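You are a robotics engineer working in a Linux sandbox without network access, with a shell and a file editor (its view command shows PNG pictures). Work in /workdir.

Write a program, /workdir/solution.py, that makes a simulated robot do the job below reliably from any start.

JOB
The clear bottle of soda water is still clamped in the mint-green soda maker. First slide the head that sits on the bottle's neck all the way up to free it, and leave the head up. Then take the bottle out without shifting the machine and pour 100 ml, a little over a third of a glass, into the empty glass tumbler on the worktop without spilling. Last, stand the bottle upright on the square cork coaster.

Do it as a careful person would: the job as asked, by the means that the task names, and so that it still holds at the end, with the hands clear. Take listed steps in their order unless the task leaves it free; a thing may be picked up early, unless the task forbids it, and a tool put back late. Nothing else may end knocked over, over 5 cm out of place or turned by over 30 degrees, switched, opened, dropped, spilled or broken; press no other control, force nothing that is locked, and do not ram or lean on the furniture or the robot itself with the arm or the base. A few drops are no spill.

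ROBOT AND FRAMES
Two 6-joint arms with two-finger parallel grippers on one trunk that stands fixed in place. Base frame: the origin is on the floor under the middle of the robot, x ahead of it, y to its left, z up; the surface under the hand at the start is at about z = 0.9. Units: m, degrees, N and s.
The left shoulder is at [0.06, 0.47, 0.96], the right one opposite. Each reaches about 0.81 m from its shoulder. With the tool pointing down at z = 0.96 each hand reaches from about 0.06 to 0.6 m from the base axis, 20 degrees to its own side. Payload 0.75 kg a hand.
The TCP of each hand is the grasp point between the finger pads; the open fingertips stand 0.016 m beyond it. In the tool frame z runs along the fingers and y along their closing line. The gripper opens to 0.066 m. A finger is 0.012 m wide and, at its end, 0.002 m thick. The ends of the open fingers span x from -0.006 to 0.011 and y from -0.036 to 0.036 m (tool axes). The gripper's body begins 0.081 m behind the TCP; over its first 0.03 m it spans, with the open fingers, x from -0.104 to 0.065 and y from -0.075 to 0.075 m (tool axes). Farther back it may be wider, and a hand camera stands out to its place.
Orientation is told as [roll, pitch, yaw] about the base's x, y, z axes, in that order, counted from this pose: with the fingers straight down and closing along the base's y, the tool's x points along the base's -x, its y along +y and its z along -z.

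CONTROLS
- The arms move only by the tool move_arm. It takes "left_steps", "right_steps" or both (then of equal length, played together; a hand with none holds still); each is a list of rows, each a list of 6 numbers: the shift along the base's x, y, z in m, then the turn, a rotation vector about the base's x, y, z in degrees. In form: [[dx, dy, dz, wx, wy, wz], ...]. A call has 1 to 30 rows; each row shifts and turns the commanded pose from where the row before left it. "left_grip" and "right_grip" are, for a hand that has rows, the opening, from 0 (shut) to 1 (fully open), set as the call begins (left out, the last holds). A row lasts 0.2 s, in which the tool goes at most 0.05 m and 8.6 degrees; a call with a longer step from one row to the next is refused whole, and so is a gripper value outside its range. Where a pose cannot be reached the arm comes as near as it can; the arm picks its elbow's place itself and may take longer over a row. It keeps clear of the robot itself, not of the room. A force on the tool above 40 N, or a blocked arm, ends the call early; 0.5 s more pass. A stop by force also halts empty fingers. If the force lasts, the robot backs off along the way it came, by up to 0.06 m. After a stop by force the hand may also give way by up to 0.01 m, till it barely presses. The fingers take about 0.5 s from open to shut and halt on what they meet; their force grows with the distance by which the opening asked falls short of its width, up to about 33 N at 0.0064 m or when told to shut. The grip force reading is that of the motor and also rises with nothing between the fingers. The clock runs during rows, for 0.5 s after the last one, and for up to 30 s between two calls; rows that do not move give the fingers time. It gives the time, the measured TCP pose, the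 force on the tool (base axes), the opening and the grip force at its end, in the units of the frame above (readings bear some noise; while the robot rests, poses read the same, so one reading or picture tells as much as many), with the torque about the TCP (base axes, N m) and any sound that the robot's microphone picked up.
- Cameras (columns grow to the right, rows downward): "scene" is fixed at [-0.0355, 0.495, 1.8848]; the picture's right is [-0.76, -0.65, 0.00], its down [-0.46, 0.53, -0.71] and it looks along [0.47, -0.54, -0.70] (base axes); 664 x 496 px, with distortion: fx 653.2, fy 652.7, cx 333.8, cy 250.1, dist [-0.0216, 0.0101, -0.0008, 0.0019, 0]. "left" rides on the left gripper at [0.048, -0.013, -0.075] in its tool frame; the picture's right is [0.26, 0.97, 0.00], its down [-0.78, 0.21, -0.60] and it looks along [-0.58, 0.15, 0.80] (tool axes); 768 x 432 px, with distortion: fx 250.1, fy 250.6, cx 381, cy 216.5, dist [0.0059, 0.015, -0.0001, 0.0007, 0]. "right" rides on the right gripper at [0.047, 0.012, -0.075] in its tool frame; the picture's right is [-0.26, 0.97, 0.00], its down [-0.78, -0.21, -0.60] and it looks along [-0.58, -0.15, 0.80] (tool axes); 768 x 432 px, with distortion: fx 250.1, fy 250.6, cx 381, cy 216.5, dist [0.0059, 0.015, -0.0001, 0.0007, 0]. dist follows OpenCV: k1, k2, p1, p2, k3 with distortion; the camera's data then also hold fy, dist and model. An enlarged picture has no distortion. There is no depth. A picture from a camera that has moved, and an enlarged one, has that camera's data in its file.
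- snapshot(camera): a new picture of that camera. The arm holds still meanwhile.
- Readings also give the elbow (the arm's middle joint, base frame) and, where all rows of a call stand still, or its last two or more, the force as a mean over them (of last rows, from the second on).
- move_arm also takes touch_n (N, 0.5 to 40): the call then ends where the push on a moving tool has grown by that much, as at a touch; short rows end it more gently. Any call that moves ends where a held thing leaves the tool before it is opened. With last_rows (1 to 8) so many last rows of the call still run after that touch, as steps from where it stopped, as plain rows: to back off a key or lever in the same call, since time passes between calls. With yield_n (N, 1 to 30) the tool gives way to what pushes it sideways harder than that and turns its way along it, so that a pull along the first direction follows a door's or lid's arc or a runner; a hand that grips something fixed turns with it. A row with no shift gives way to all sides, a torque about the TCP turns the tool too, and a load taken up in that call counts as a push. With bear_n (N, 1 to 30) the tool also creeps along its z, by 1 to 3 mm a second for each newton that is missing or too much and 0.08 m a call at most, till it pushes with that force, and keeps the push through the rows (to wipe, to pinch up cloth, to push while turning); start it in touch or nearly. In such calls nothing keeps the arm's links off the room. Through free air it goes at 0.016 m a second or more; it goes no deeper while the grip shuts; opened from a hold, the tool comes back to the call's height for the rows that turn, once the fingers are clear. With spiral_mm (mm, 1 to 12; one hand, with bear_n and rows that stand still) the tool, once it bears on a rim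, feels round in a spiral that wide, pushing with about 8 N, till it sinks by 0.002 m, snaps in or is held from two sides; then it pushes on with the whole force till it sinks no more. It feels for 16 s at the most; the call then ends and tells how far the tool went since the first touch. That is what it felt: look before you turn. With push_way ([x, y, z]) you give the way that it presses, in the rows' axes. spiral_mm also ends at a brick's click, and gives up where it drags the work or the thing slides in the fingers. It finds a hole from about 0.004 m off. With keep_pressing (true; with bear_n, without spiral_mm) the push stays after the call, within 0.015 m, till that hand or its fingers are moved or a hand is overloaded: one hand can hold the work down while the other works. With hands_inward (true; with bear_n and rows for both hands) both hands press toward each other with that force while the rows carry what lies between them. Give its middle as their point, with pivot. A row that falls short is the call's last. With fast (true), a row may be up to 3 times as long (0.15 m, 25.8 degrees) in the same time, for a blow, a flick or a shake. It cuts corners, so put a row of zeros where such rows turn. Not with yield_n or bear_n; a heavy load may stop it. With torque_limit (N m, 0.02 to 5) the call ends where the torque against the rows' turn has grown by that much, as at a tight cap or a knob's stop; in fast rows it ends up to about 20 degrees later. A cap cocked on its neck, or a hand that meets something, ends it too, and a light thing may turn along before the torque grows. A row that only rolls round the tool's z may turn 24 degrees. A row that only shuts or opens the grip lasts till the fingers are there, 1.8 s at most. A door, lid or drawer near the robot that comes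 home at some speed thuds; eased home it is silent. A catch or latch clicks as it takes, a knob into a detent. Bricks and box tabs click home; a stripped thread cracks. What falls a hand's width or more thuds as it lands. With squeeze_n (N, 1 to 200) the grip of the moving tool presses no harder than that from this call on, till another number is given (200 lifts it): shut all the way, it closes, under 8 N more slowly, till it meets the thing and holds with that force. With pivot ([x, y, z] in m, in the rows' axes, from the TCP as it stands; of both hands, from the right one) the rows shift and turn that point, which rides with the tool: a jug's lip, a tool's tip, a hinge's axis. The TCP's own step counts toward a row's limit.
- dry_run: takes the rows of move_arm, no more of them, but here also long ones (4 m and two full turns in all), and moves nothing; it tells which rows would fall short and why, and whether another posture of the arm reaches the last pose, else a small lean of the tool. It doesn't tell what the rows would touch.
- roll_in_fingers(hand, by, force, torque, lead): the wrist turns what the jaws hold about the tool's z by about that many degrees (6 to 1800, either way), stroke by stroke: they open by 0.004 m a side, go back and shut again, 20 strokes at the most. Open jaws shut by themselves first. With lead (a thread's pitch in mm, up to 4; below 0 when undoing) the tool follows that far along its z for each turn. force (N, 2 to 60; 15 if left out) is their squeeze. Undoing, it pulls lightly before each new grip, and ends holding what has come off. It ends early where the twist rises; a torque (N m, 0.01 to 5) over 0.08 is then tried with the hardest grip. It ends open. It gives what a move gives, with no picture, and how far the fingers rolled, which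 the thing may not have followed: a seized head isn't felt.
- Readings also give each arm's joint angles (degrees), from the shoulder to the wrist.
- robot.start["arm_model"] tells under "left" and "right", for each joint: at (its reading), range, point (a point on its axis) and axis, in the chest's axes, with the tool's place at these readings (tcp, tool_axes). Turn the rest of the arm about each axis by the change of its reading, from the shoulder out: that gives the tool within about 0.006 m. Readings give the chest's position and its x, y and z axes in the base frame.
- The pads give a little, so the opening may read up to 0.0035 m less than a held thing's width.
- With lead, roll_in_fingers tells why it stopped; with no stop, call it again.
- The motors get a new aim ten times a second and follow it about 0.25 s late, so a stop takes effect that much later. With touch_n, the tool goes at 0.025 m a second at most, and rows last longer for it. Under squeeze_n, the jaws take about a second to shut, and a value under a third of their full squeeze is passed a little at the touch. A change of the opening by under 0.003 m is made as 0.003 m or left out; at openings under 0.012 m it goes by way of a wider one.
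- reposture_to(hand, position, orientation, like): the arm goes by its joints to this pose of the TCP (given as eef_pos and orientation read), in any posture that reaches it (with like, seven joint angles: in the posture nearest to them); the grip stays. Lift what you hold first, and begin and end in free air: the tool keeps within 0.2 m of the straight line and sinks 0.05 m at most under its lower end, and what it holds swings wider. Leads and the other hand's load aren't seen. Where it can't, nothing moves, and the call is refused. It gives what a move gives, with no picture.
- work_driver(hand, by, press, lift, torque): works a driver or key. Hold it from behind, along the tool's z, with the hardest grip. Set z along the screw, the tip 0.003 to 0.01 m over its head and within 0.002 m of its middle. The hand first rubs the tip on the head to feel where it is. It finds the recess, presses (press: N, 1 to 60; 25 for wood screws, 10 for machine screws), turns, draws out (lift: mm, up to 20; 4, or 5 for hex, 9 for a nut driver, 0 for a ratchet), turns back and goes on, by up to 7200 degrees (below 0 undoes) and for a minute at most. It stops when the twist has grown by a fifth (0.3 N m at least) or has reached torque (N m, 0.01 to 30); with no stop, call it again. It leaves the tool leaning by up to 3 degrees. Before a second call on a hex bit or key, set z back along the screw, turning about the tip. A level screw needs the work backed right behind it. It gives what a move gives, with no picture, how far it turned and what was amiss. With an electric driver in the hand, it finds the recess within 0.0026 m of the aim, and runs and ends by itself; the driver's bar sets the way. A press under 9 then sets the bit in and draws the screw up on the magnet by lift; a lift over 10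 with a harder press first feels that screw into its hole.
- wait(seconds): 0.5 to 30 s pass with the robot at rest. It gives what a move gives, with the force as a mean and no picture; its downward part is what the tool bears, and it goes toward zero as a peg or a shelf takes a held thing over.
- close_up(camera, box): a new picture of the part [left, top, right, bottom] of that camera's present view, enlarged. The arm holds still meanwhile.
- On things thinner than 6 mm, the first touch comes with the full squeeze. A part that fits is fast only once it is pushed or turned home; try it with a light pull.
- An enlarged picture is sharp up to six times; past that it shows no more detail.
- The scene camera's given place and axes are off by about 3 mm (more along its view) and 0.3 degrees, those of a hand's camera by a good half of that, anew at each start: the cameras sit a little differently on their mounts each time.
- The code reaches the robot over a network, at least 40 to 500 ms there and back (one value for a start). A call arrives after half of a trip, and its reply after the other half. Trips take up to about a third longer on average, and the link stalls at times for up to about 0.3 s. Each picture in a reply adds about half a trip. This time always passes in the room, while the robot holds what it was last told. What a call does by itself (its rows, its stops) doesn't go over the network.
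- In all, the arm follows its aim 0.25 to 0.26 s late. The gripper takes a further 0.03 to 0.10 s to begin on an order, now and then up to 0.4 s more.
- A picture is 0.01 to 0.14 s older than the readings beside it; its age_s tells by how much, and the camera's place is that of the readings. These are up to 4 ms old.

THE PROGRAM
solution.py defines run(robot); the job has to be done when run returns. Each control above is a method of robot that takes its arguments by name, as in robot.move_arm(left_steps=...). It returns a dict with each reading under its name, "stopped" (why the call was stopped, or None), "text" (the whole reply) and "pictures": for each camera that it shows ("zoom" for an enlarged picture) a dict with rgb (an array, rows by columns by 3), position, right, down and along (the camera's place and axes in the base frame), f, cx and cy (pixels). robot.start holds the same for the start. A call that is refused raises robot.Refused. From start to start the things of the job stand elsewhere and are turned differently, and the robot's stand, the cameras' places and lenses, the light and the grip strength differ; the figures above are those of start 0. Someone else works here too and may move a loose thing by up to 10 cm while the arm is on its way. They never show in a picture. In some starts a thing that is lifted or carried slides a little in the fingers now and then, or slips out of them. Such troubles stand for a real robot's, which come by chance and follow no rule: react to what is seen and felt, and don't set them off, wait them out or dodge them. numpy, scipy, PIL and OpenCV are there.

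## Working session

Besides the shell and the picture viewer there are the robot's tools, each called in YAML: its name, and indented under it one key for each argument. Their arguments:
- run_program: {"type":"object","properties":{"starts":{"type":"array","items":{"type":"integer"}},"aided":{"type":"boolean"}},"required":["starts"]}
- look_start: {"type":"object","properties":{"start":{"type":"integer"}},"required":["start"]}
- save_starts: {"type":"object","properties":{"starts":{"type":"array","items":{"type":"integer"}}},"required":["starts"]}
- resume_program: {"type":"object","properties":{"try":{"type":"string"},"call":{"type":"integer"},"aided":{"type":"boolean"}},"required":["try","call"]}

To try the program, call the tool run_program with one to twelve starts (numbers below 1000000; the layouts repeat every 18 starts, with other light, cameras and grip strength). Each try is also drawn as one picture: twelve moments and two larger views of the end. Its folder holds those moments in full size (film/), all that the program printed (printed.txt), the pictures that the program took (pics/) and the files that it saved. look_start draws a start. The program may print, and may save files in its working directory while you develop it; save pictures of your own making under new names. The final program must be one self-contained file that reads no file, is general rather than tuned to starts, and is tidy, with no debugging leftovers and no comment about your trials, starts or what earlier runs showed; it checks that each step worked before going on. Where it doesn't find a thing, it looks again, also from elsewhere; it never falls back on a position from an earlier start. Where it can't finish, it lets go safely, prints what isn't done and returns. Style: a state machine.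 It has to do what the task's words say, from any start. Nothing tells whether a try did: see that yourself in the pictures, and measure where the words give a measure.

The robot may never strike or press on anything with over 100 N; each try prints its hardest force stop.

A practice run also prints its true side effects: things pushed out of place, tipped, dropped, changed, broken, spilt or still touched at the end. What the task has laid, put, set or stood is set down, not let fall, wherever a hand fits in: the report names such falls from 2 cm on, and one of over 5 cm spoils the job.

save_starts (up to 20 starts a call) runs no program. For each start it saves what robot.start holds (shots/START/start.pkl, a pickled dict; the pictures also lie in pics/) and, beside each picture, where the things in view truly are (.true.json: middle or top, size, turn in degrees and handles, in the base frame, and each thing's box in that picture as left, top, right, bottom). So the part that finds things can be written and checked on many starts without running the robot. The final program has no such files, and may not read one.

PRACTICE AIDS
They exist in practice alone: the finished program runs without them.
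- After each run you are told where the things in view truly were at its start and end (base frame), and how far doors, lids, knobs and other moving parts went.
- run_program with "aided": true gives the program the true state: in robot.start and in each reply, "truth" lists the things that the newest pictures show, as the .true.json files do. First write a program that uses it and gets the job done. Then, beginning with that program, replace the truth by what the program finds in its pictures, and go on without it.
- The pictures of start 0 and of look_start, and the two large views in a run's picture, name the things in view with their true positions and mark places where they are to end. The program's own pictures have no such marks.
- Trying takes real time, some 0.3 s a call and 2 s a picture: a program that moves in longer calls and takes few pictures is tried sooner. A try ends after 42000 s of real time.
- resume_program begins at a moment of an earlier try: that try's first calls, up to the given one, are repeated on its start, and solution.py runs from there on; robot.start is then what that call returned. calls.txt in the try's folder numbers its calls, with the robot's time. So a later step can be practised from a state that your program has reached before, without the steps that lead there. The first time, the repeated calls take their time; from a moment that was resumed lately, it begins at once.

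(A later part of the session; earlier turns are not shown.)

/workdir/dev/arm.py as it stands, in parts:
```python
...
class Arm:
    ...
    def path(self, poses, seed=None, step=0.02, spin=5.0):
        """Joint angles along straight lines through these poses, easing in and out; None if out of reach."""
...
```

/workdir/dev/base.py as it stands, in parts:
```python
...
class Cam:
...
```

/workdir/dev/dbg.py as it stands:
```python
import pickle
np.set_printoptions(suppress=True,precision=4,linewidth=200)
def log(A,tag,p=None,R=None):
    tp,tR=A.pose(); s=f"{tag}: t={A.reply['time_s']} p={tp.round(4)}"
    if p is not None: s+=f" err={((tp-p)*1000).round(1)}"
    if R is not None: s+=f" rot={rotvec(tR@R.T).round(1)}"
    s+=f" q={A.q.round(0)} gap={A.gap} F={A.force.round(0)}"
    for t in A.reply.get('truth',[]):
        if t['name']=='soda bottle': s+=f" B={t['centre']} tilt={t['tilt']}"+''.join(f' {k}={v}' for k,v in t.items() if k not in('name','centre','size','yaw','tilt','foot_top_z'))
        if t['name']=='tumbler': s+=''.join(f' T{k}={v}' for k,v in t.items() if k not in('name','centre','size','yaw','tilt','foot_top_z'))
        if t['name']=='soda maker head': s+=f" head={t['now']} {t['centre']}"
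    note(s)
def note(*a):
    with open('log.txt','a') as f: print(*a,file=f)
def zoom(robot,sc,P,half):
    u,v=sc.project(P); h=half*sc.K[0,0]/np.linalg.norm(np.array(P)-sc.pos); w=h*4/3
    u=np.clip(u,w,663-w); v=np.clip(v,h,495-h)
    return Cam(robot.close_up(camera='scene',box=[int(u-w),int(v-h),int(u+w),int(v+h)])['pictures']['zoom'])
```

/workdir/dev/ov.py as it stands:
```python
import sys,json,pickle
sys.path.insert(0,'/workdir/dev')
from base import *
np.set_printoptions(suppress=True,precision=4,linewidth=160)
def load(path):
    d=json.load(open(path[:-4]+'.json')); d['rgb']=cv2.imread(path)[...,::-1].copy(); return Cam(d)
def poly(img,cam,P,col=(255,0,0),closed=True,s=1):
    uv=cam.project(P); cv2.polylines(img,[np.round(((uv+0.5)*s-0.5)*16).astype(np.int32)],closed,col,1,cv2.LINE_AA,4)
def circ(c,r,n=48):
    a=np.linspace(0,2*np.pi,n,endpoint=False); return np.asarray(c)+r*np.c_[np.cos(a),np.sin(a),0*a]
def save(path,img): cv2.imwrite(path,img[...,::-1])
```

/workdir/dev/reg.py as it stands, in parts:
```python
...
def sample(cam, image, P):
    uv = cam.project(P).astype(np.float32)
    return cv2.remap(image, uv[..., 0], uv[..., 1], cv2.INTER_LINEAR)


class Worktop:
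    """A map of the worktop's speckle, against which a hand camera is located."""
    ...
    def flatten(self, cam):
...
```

View /workdir/pics/a.png

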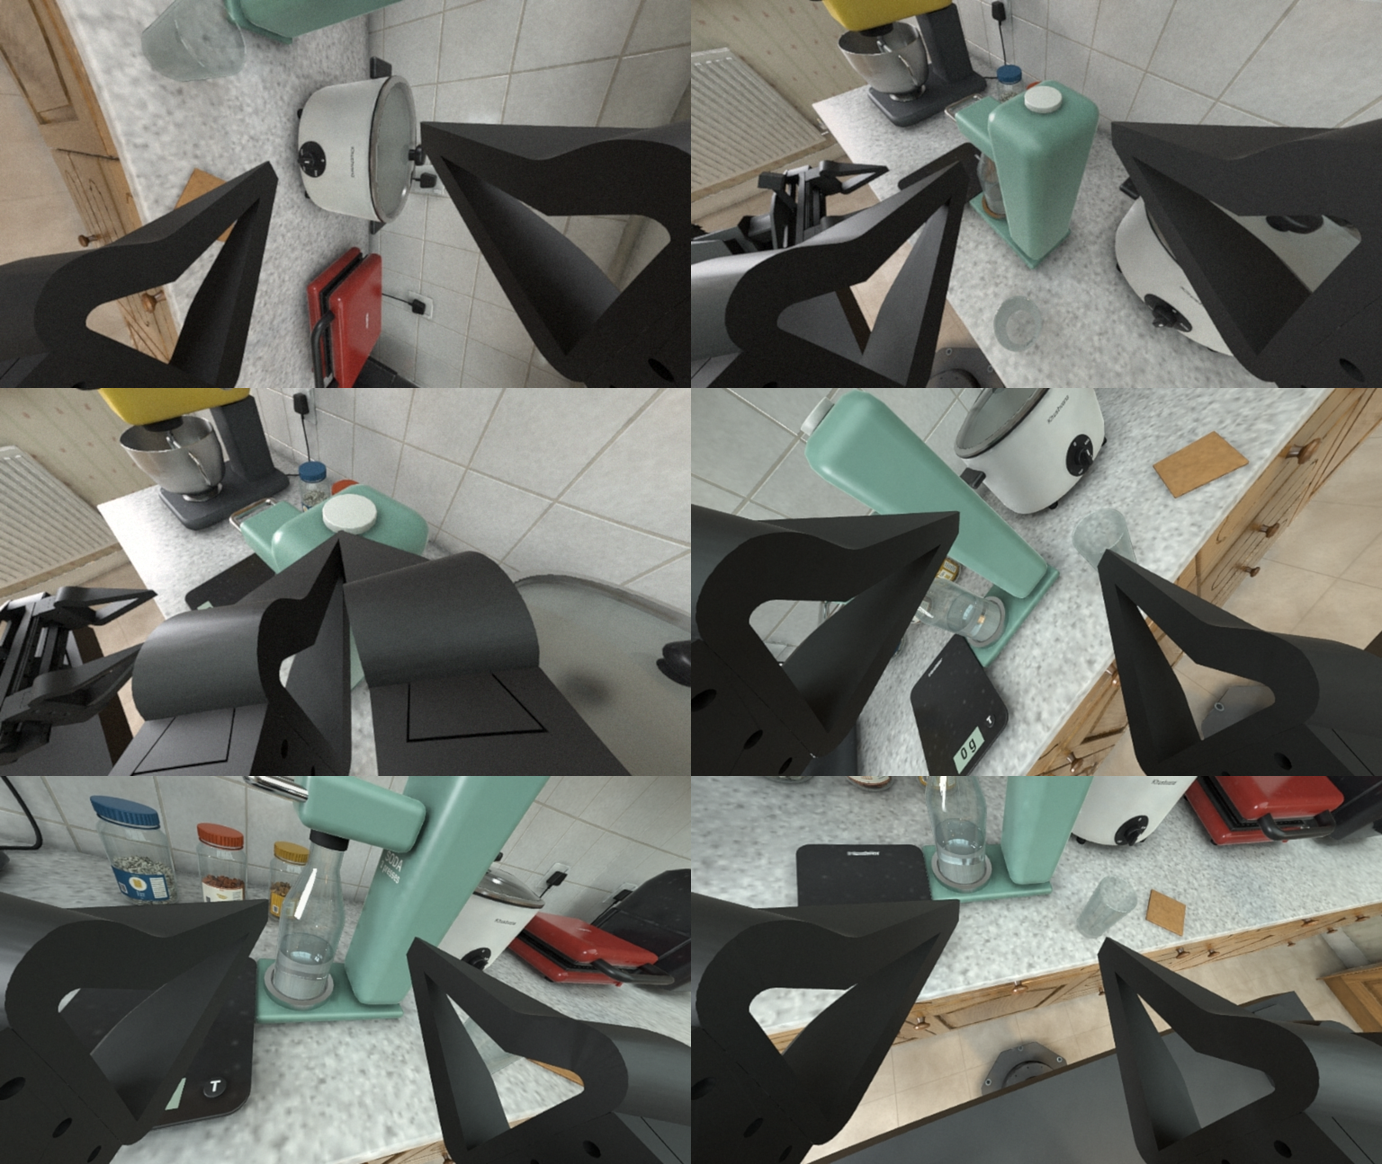

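```bash
cd /workdir && cat > dev/t3.py <<'E'
import sys; sys.path.insert(0,'/workdir/dev')
from ov import *
for f in ('reg','mach','arm'): exec(open(f'/workdir/dev/{f}.py').read())
def cam(d): c=Cam.__new__(Cam); c.__dict__.update(d); return c
out=[]
for s in (7,8):
    D,S,Lc,Rc,mp=pickle.load(open(f'/workdir/runs/015_start{s}/D.pkl','rb'))
    S,Lc,Rc=[[cam(d) for d in x] for x in (S,Lc,Rc)]
    W=Worktop([S[1],S[0]]+S[2:]); t0=time.time()
    flats=[(W.map,W.known)]+[W.flatten(c) for c in Lc+Rc]
    total=sum(f for f,_ in flats); box=lambda a: cv2.GaussianBlur(a,(0,0),5)
    best=np.zeros(W.map.shape)
    for (a,ga),(b,gb) in itertools.combinations(flats,2):
        ncc=box(a*b)/np.sqrt((box(a*a)+2e-5)*(box(b*b)+2e-5)); best=np.maximum(best,ncc*(ga&gb))
    bare=cv2.morphologyEx((best>0.55).astype(np.uint8),cv2.MORPH_OPEN,np.ones((9,9),np.uint8))
    bare=cv2.morphologyEx(bare,cv2.MORPH_CLOSE,np.ones((15,15),np.uint8))
    print(time.time()-t0)
    o=sample(S[1],S[1].rgb,W.grid).copy(); o[...,1]=np.where(bare,255,o[...,1])
    out.append(np.hstack([o,np.dstack([(best*255).astype(np.uint8)]*3)])[::-1,::-1])
save('/workdir/pics/a.png',cv2.resize(np.vstack(out),None,fx=0.7,fy=0.7))
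E
python3 dev/t3.py
```

```text
Traceback (most recent call last):
  File "/workdir/dev/t3.py", line 7, in <module>
    D,S,Lc,Rc,mp=pickle.load(open(f'/workdir/runs/015_start{s}/D.pkl','rb'))
                             ~~~~^^^^^^^^^^^^^^^^^^^^^^^^^^^^^^^^^^^^^^^^^^
FileNotFoundError: [Errno 2] No such file or directory: '/workdir/runs/015_start7/D.pkl'
```

View /workdir/pics/a.png

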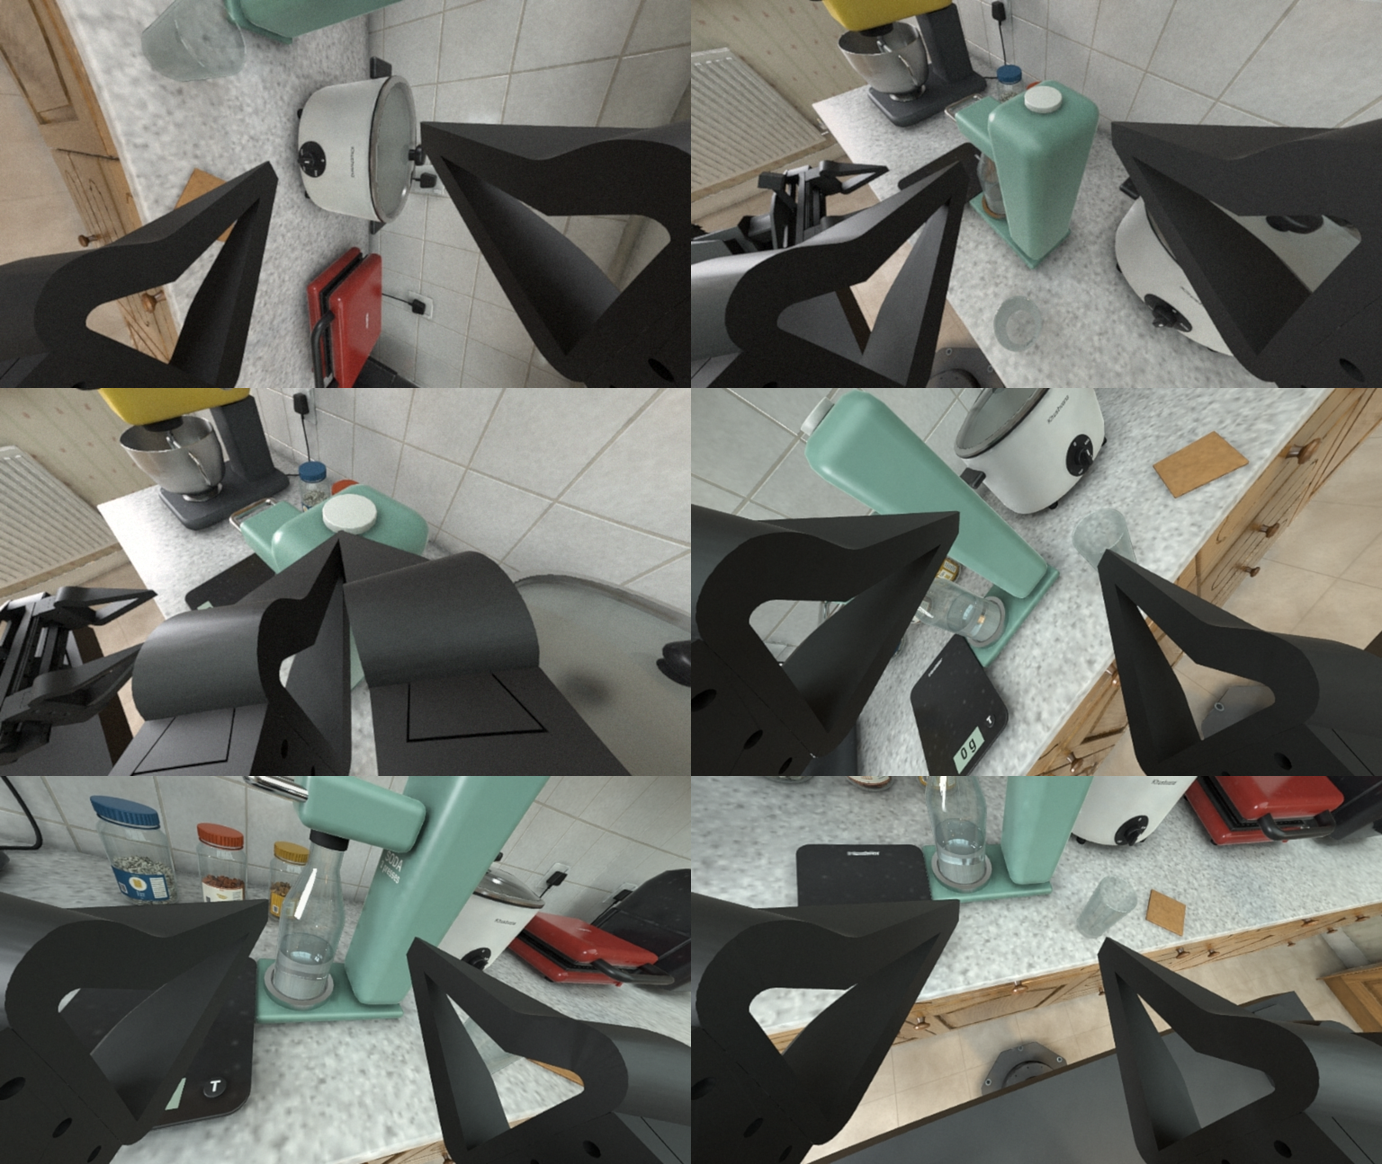

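```bash
cd /workdir && ls && ls dev && wc -l dev/*.py && cat dev/build.sh
```

```text
dev
pics
runs
shots
solution.py
start0
tab.py
arm.py
base.py
build.sh
c1.py
c2.py
dbg.py
e1.py
e2.py
e3.py
f1.py
f2.py
fr.py
fr2.py
fr3.py
g1.py
k1.py
k2.py
k3.py
m1.py
mach.py
mont.py
ov.py
reg.py
t1.py
t2.py
t3.py
  180 dev/arm.py
  122 dev/base.py
   16 dev/c1.py
   25 dev/c2.py
   18 dev/dbg.py
   49 dev/e1.py
   68 dev/e2.py
   18 dev/e3.py
   22 dev/f1.py
   10 dev/f2.py
   23 dev/fr.py
   20 dev/fr2.py
    8 dev/fr3.py
   23 dev/g1.py
   13 dev/k1.py
   10 dev/k2.py
   26 dev/k3.py
   38 dev/m1.py
  131 dev/mach.py
   10 dev/mont.py
   11 dev/ov.py
   83 dev/reg.py
    8 dev/t1.py
   10 dev/t2.py
   20 dev/t3.py
  962 total
cd /workdir/dev; cat base.py reg.py mach.py arm.py dbg.py $1 > ../solution.py
```

```bash
cd /workdir && cat dev/base.py dev/reg.py dev/mach.py
```

```text
import copy
import itertools
import time
import cv2
import numpy as np
from scipy.ndimage import map_coordinates
from scipy.optimize import least_squares, minimize
from scipy.spatial.transform import Rotation as Rot

UP = np.array([0.0, 0.0, 1.0])
TOOL_DOWN = np.diag([-1.0, 1.0, -1.0])


def unit(v):
    v = np.asarray(v, float)
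    return v / np.linalg.norm(v)


def turn(axis, degrees):
    return Rot.from_rotvec(unit(axis) * np.radians(degrees)).as_matrix()


def rotvec(R):
    return np.degrees(Rot.from_matrix(R).as_rotvec())


def heading(degrees):
    a = np.radians(degrees)
    return np.array([np.cos(a), np.sin(a), 0.0])


def tool_axes(azimuth, dip, roll=0.0):
    """Fingers point along the azimuth, dipped below level; roll 0 has the camera underneath."""
    return turn(UP, azimuth) @ turn([0, 1, 0], dip - 90) @ TOOL_DOWN @ turn(UP, roll)


def from_rpy(rpy):
    return Rot.from_euler('xyz', rpy, degrees=True).as_matrix() @ TOOL_DOWN


def to_rpy(R):
    import warnings
    with warnings.catch_warnings():
        warnings.simplefilter('ignore')
        return Rot.from_matrix(R @ TOOL_DOWN).as_euler('xyz', degrees=True)


class Kin:
    """Forward and inverse kinematics of one arm, over its six real joints."""

    def __init__(self, start, side):
        m = start['arm_model'][side]
        self.live = [i for i in range(7) if np.any(m['axis'][i])]
        self.at = np.array(m['at'], float)[self.live]
        self.range = np.array(m['range'], float)[self.live]
        self.point = np.array(m['point'], float)[self.live] + start['chest position']
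        self.axis = np.array([unit(m['axis'][i]) for i in self.live])
        self.tcp = np.array(m['tcp'], float) + start['chest position']
        self.axes = Rot.from_matrix(np.array(m['tool_axes'], float).T).as_matrix()

    def chain(self, q):
        turns = Rot.from_rotvec(self.axis * np.radians(q - self.at)[:, None]).as_matrix()
        R, t, points, axes = np.eye(3), np.zeros(3), [], []
        for point, axis, Ri in zip(self.point, self.axis, turns):
            points.append(R @ point + t)
            axes.append(R @ axis)
            t = t + R @ (point - Ri @ point)
            R = R @ Ri
        return R @ self.tcp + t, R @ self.axes, np.array(points), np.array(axes)

    def fk(self, q):
        return self.chain(q)[:2]

    def jacobian(self, q):
        p, _, points, axes = self.chain(q)
        return np.c_[np.cross(axes, p - points), axes].T

    def ik(self, p, R, seed):
        """The joint angles nearest to the seed that give this pose, or None."""
        q = np.array(seed, float)
        for _ in range(40):
            tcp, axes, points, lines = self.chain(q)
            e = np.r_[p - tcp, 0.2 * np.radians(rotvec(R @ axes.T))]
            if np.linalg.norm(e) < 2e-5:
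                return q
            J = np.c_[np.cross(lines, tcp - points), 0.2 * lines].T
            dq = np.degrees(np.linalg.solve(J.T @ J + 1e-6 * np.eye(6), J.T @ e))
            q = np.clip(q + dq * min(1, 20 / np.abs(dq).max()), *self.range.T)
        return None


class Cam:
    def __init__(self, pic):
        self.rgb = pic.get('rgb')
        self.pos = np.array(pic['position'], float)
        u, _, vt = np.linalg.svd(np.array([pic['right'], pic['down'], pic['along']], float))
        self.R = u @ vt
        self.K = np.array([[pic['f'], 0, pic['cx']], [0, pic.get('fy', pic['f']), pic['cy']], [0, 0, 1.0]])
        self.dist = np.array(pic.get('dist', np.zeros(5)), float)

    def project(self, P):
        d = (np.asarray(P, float) - self.pos) @ self.R.T
        z = np.maximum(d[..., 2], 1e-4)
        x, y = d[..., 0] / z, d[..., 1] / z
        k1, k2, p1, p2, k3 = self.dist
        r2 = np.minimum(x * x + y * y, 4.0)
        g = 1 + r2 * (k1 + r2 * (k2 + r2 * k3))
        xd = x * g + 2 * p1 * x * y + p2 * (r2 + 2 * x * x)
        yd = y * g + p1 * (r2 + 2 * y * y) + 2 * p2 * x * y
        return np.stack([self.K[0, 0] * xd + self.K[0, 2], self.K[1, 1] * yd + self.K[1, 2]], -1)

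    def rays(self, uv):
        uv = np.asarray(uv, float)
        n = cv2.undistortPoints(uv.reshape(-1, 1, 2), self.K, self.dist).reshape(-1, 2)
        d = np.c_[n, np.ones(len(n))] @ self.R
        return (d / np.linalg.norm(d, axis=1, keepdims=True)).reshape(uv.shape[:-1] + (3,))

    def on_plane(self, uv, point, normal=UP):
        d = self.rays(uv)
        return self.pos + d * (((np.asarray(point, float) - self.pos) @ normal) / (d @ normal))[..., None]


TABLE_Z = 0.9


def moved(cam, x):
    """The camera shifted by x[:3] (m) and turned about its own place by x[3:] (radians)."""
    new = copy.copy(cam)
    new.pos = cam.pos + x[:3]
    new.R = cam.R @ Rot.from_rotvec(x[3:]).as_matrix().T
    return new


def sample(cam, image, P):
    uv = cam.project(P).astype(np.float32)
    return cv2.remap(image, uv[..., 0], uv[..., 1], cv2.INTER_LINEAR)


class Worktop:
    """A map of the worktop's speckle, against which a hand camera is located."""
    CELL = 0.00125
    PATCH = 32

    def __init__(self, cams):
        xs, ys = np.arange(0.2, 0.8, self.CELL), np.arange(-0.65, 0.6, self.CELL)
        self.grid = np.stack(np.meshgrid(xs, ys, [TABLE_Z], indexing='ij'), -1)[:, :, 0]
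        self.map = np.zeros(self.grid.shape[:2], np.float32)
        self.known = np.zeros(self.map.shape, bool)
        for cam in cams:
            speckle, good = self.flatten(cam)
            self.map[good] = speckle[good]
            self.known |= good

    def flatten(self, cam):
        rgb = sample(cam, cam.rgb, self.grid).astype(np.float32)
        ahead = (self.grid - cam.pos) @ cam.R[2] > 0.03
        grey = rgb.mean(2)
        smooth = cv2.GaussianBlur(rgb, (0, 0), 1.5)
        level = smooth.mean(2)
        good = ahead & (level > 70) & (np.ptp(smooth, axis=2) < 0.13 * level)
        good = cv2.erode(good.astype(np.uint8), np.ones((5, 5), np.uint8)).astype(np.float32)
        def blur(sigma):
            return cv2.GaussianBlur(grey * good, (0, 0), sigma) / (cv2.GaussianBlur(good, (0, 0), sigma) + 1e-6)
        return np.clip(blur(1.0) / (blur(4.0) + 1) - 1, -0.1, 0.1) * good, good > 0

    def matches(self, cam, reach, least):
        speckle, good = self.flatten(cam)
        n = self.PATCH
        cover = cv2.boxFilter(good.astype(np.float32), -1, (n, n), anchor=(0, 0))
        seen, true = [], []
        for i in range(reach, good.shape[0] - n - reach, n // 2):
            for j in range(reach, good.shape[1] - n - reach, n // 2):
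                if cover[i, j] < 0.85 or np.linalg.norm(self.grid[i, j] - cam.pos) > 0.65:
                    continue
                score = cv2.matchTemplate(self.map[i - reach:i + n + reach, j - reach:j + n + reach],
                                          speckle[i:i + n, j:j + n], cv2.TM_CCOEFF_NORMED)
                a, b = np.unravel_index(score.argmax(), score.shape)
                if score[a, b] < least or min(a, b) == 0 or max(a, b) == 2 * reach:
                    continue
                fine = [peak_offset(*score[a - 1:a + 2, b]), peak_offset(*score[a, b - 1:b + 2]), 0]
                middle = self.grid[i, j] + np.array([1, 1, 0]) * (n - 1) / 2 * self.CELL
                seen.append(middle)
                true.append(middle + (np.array([a - reach, b - reach, 0]) + fine) * self.CELL)
        return np.reshape(seen, (-1, 3)), np.reshape(true, (-1, 3))

    def locate(self, cam):
        """The camera at its true place and the matched points, or None."""
        rng = np.random.default_rng(0)
        for reach, least, tolerance in ((44, 0.4, 0.003), (8, 0.45, 0.0015), (3, 0.5, 0.001)):
            seen, true = self.matches(cam, reach, least)
            if len(seen) < 12:
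                return None
            H, agree = cv2.findHomography(seen[:, :2] * 1000, true[:, :2] * 1000, cv2.RANSAC, tolerance * 1000, maxIters=5000)
            if H is None or agree.sum() < 10:
                return None
            agree = agree.ravel() > 0
            uv, true = cam.project(seen[agree]), true[agree]
            fit = least_squares(lambda x: np.r_[(moved(cam, x).project(true) - uv).ravel(), x[:3] * 30, x[3:] * 5], np.zeros(6), loss='soft_l1', f_scale=0.5)
            cam = moved(cam, fit.x)
        return cam, true, uv


def peak_offset(before, top, after):
    bend = before - 2 * top + after
    return 0.5 * (before - after) / bend if bend < 0 else 0.0
# The soda maker's rounded boxes, from the foot of the bottle's axis; y runs from the column to the handle.
BASE = ((-0.06, -0.16, 0.0), (0.06, 0.06, 0.019), 0.0085)
COLUMN = ((-0.0485, -0.1583, 0.016), (0.0485, -0.0764, 0.329), 0.0136)
HEAD = ((-0.0336, -0.075, 0.222), (0.0336, 0.033, 0.2587), 0.0035)
HEAD_TRAVEL = 0.055


def balanced(cam):
    """The picture as floats, scaled so that its pale surfaces are grey."""
    rgb = cv2.GaussianBlur(cam.rgb, (0, 0), 0.7).astype(np.float32) + 1
    level = rgb.mean(2)
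    pale = (level > 80) & (level < 245) & (np.ptp(rgb, axis=2) < 0.16 * level)
    if pale.sum() < 500:
        return rgb
    return rgb / np.median(rgb[pale] / level[pale][:, None], axis=0).astype(np.float32)


def mintness(cam):
    r, g, b = np.moveaxis(balanced(cam), 2, 0)
    return np.clip((g - r) / (g + r + 20) / 0.12, 0, 1) * (g > b) * (g > 45)


def pick(image, uv):
    """Bilinear values of the image at these pixels; NaN outside it."""
    flat = np.asarray(uv, np.float32).reshape(-1, 2)
    values = map_coordinates(image, flat.T[::-1], order=1, cval=np.nan, output=np.float32)
    return values.reshape(np.shape(uv)[:-1])


class Machine:
    def __init__(self, x, y, yaw, lift=0.0):
        self.pose = np.array([x, y, yaw, lift], float)
        self.origin = np.array([x, y, TABLE_Z])
        self.axes = turn(UP, yaw)
        self.lift = lift

    def at(self, local):
        return self.origin + np.asarray(local, float) @ self.axes.T

    def parts(self):
        rise = np.array([0, 0, self.lift])
        return [BASE, COLUMN, (HEAD[0] + rise, HEAD[1] + rise, HEAD[2])]

    def corners(self, low, high, radius):
        return self.at(list(itertools.product(*zip(np.add(low, radius), np.subtract(high, radius)))))

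    def outline(self, cam):
        """Points on the outline of each part as this camera sees it, their outward normals and parts."""
        points, normals, owners = [], [], []
        for k, (low, high, radius) in enumerate(self.parts()):
            corners = self.corners(low, high, radius)
            middle = corners.mean(0)
            for a, b in itertools.combinations(range(8), 2):
                if (a ^ b) not in (1, 2, 4):
                    continue
                n = unit(np.cross(corners[a] - cam.pos, corners[b] - cam.pos))
                n *= np.sign(n @ (cam.pos - middle))
                if ((corners - cam.pos) @ n).max() > 1e-9:
                    continue
                count = int(np.linalg.norm(corners[a] - corners[b]) / 0.006) + 2
                points.append(np.linspace(corners[a], corners[b], count) + radius * n)
                normals.append(np.tile(n, (count, 1)))
                owners += [k] * count
        return np.vstack(points), np.vstack(normals), np.array(owners)

    def mask(self, cam, shrink):
        image = np.zeros([n // shrink for n in cam.rgb.shape[:2]], np.uint8)
        for low, high, radius in self.parts():
            uv = cam.project(self.corners(low, high, radius * 0.3)) / shrink
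            cv2.fillConvexPoly(image, cv2.convexHull(np.round(uv).astype(np.int32)), 1)
        return image


def edge_offsets(cam, image, points, normals, reach):
    """How far along its normal each point is from where the image falls from 1 to 0; NaN where it doesn't."""
    steps = np.linspace(-reach, reach, 41)
    probes = points[:, None] + steps[:, None] * normals[:, None]
    values = pick(image, cam.project(probes))
    clean = (values[:, :4].min(1) > 0.6) & (values[:, -4:].max(1) < 0.4) & ((points - cam.pos) @ cam.R[2] > 0.03)
    inside, outside = values[:, :4].mean(1), values[:, -4:].mean(1)
    share = np.clip((values - outside[:, None]) / np.maximum(inside - outside, 0.1)[:, None], 0, 1)
    clean &= np.abs(np.diff(share)).sum(1) < 1.8
    return np.where(clean, (share.mean(1) - 0.5) * 2 * reach * 41 / 40, np.nan)


def fit_machine(cams, guess, free=(0, 1, 2), reaches=(0.015, 0.008, 0.005, 0.005)):
    """The machine whose outline lies on the mint edges, and how many points of each part agree."""
    images = [mintness(cam) for cam in cams]
    machine, agreeing = guess, np.zeros(3, int)
    for reach in reaches:
        rows, offsets, parts = [], [], []
        for cam, image in zip(cams, images):
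            points, normals, owners = machine.outline(cam)
            found = edge_offsets(cam, image, points, normals, reach)
            swing = np.einsum('ij,ij->i', np.cross(UP, points - machine.origin), normals) * np.pi / 180
            seen = np.isfinite(found)
            rows.append(np.c_[normals[:, :2], swing, normals[:, 2] * (owners == 2)][seen][:, free])
            offsets.append(found[seen])
            parts.append(owners[seen])
        A, b, parts = np.vstack(rows), np.concatenate(offsets), np.concatenate(parts)
        if len(b) < 20:
            return machine, np.zeros(3, int)
        step = least_squares(lambda x: (A @ x - b) * 1000, np.zeros(len(free)), loss='cauchy', f_scale=reach * 200, x_scale='jac').x
        pose = machine.pose.copy()
        pose[list(free)] += step
        machine, agreeing = Machine(*pose), np.bincount(parts[np.abs(A @ step - b) < 0.002], minlength=3)
    return machine, agreeing


def find_machine(cams):
    """The machine, sought in the first picture and fitted to all of them, or None."""
    cam = cams[0]
    mint = cv2.morphologyEx((mintness(cam) > 0.6).astype(np.uint8), cv2.MORPH_OPEN, np.ones((5, 5), np.uint8))
    count, labels, stats, middles = cv2.connectedComponentsWithStats(mint)
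    if count < 2 or stats[1:, 4].max() < 1500:
        return None
    k = 1 + stats[1:, 4].argmax()
    blob = (labels == k)[1::2, 1::2]
    middle = cam.on_plane(middles[k], [0, 0, TABLE_Z + 0.19])

    def misfit(x):
        mask = Machine(x[0] / 100, x[1] / 100, x[2] * 10).mask(cam, 2) > 0
        return -(mask & blob).sum() / (mask | blob).sum()
    fits = []
    for yaw in range(-180, 180, 45):
        x = np.r_[(middle + turn(UP, yaw) @ [0, 0.08, 0])[:2] * 100, yaw / 10]
        simplex = x + np.r_[np.zeros((1, 3)), 2 * np.eye(3)]
        x = minimize(misfit, x, method='Nelder-Mead', options={'initial_simplex': simplex, 'xatol': 0.1, 'fatol': 0.005}).x
        fits.append(fit_machine(cams, Machine(x[0] / 100, x[1] / 100, x[2] * 10)))
    machine, agreeing = max(fits, key=lambda fit: fit[1].sum() + 2 * fit[1][2])
    return machine if agreeing.sum() > 50 * len(cams) and agreeing[2] >= 15 else None
```

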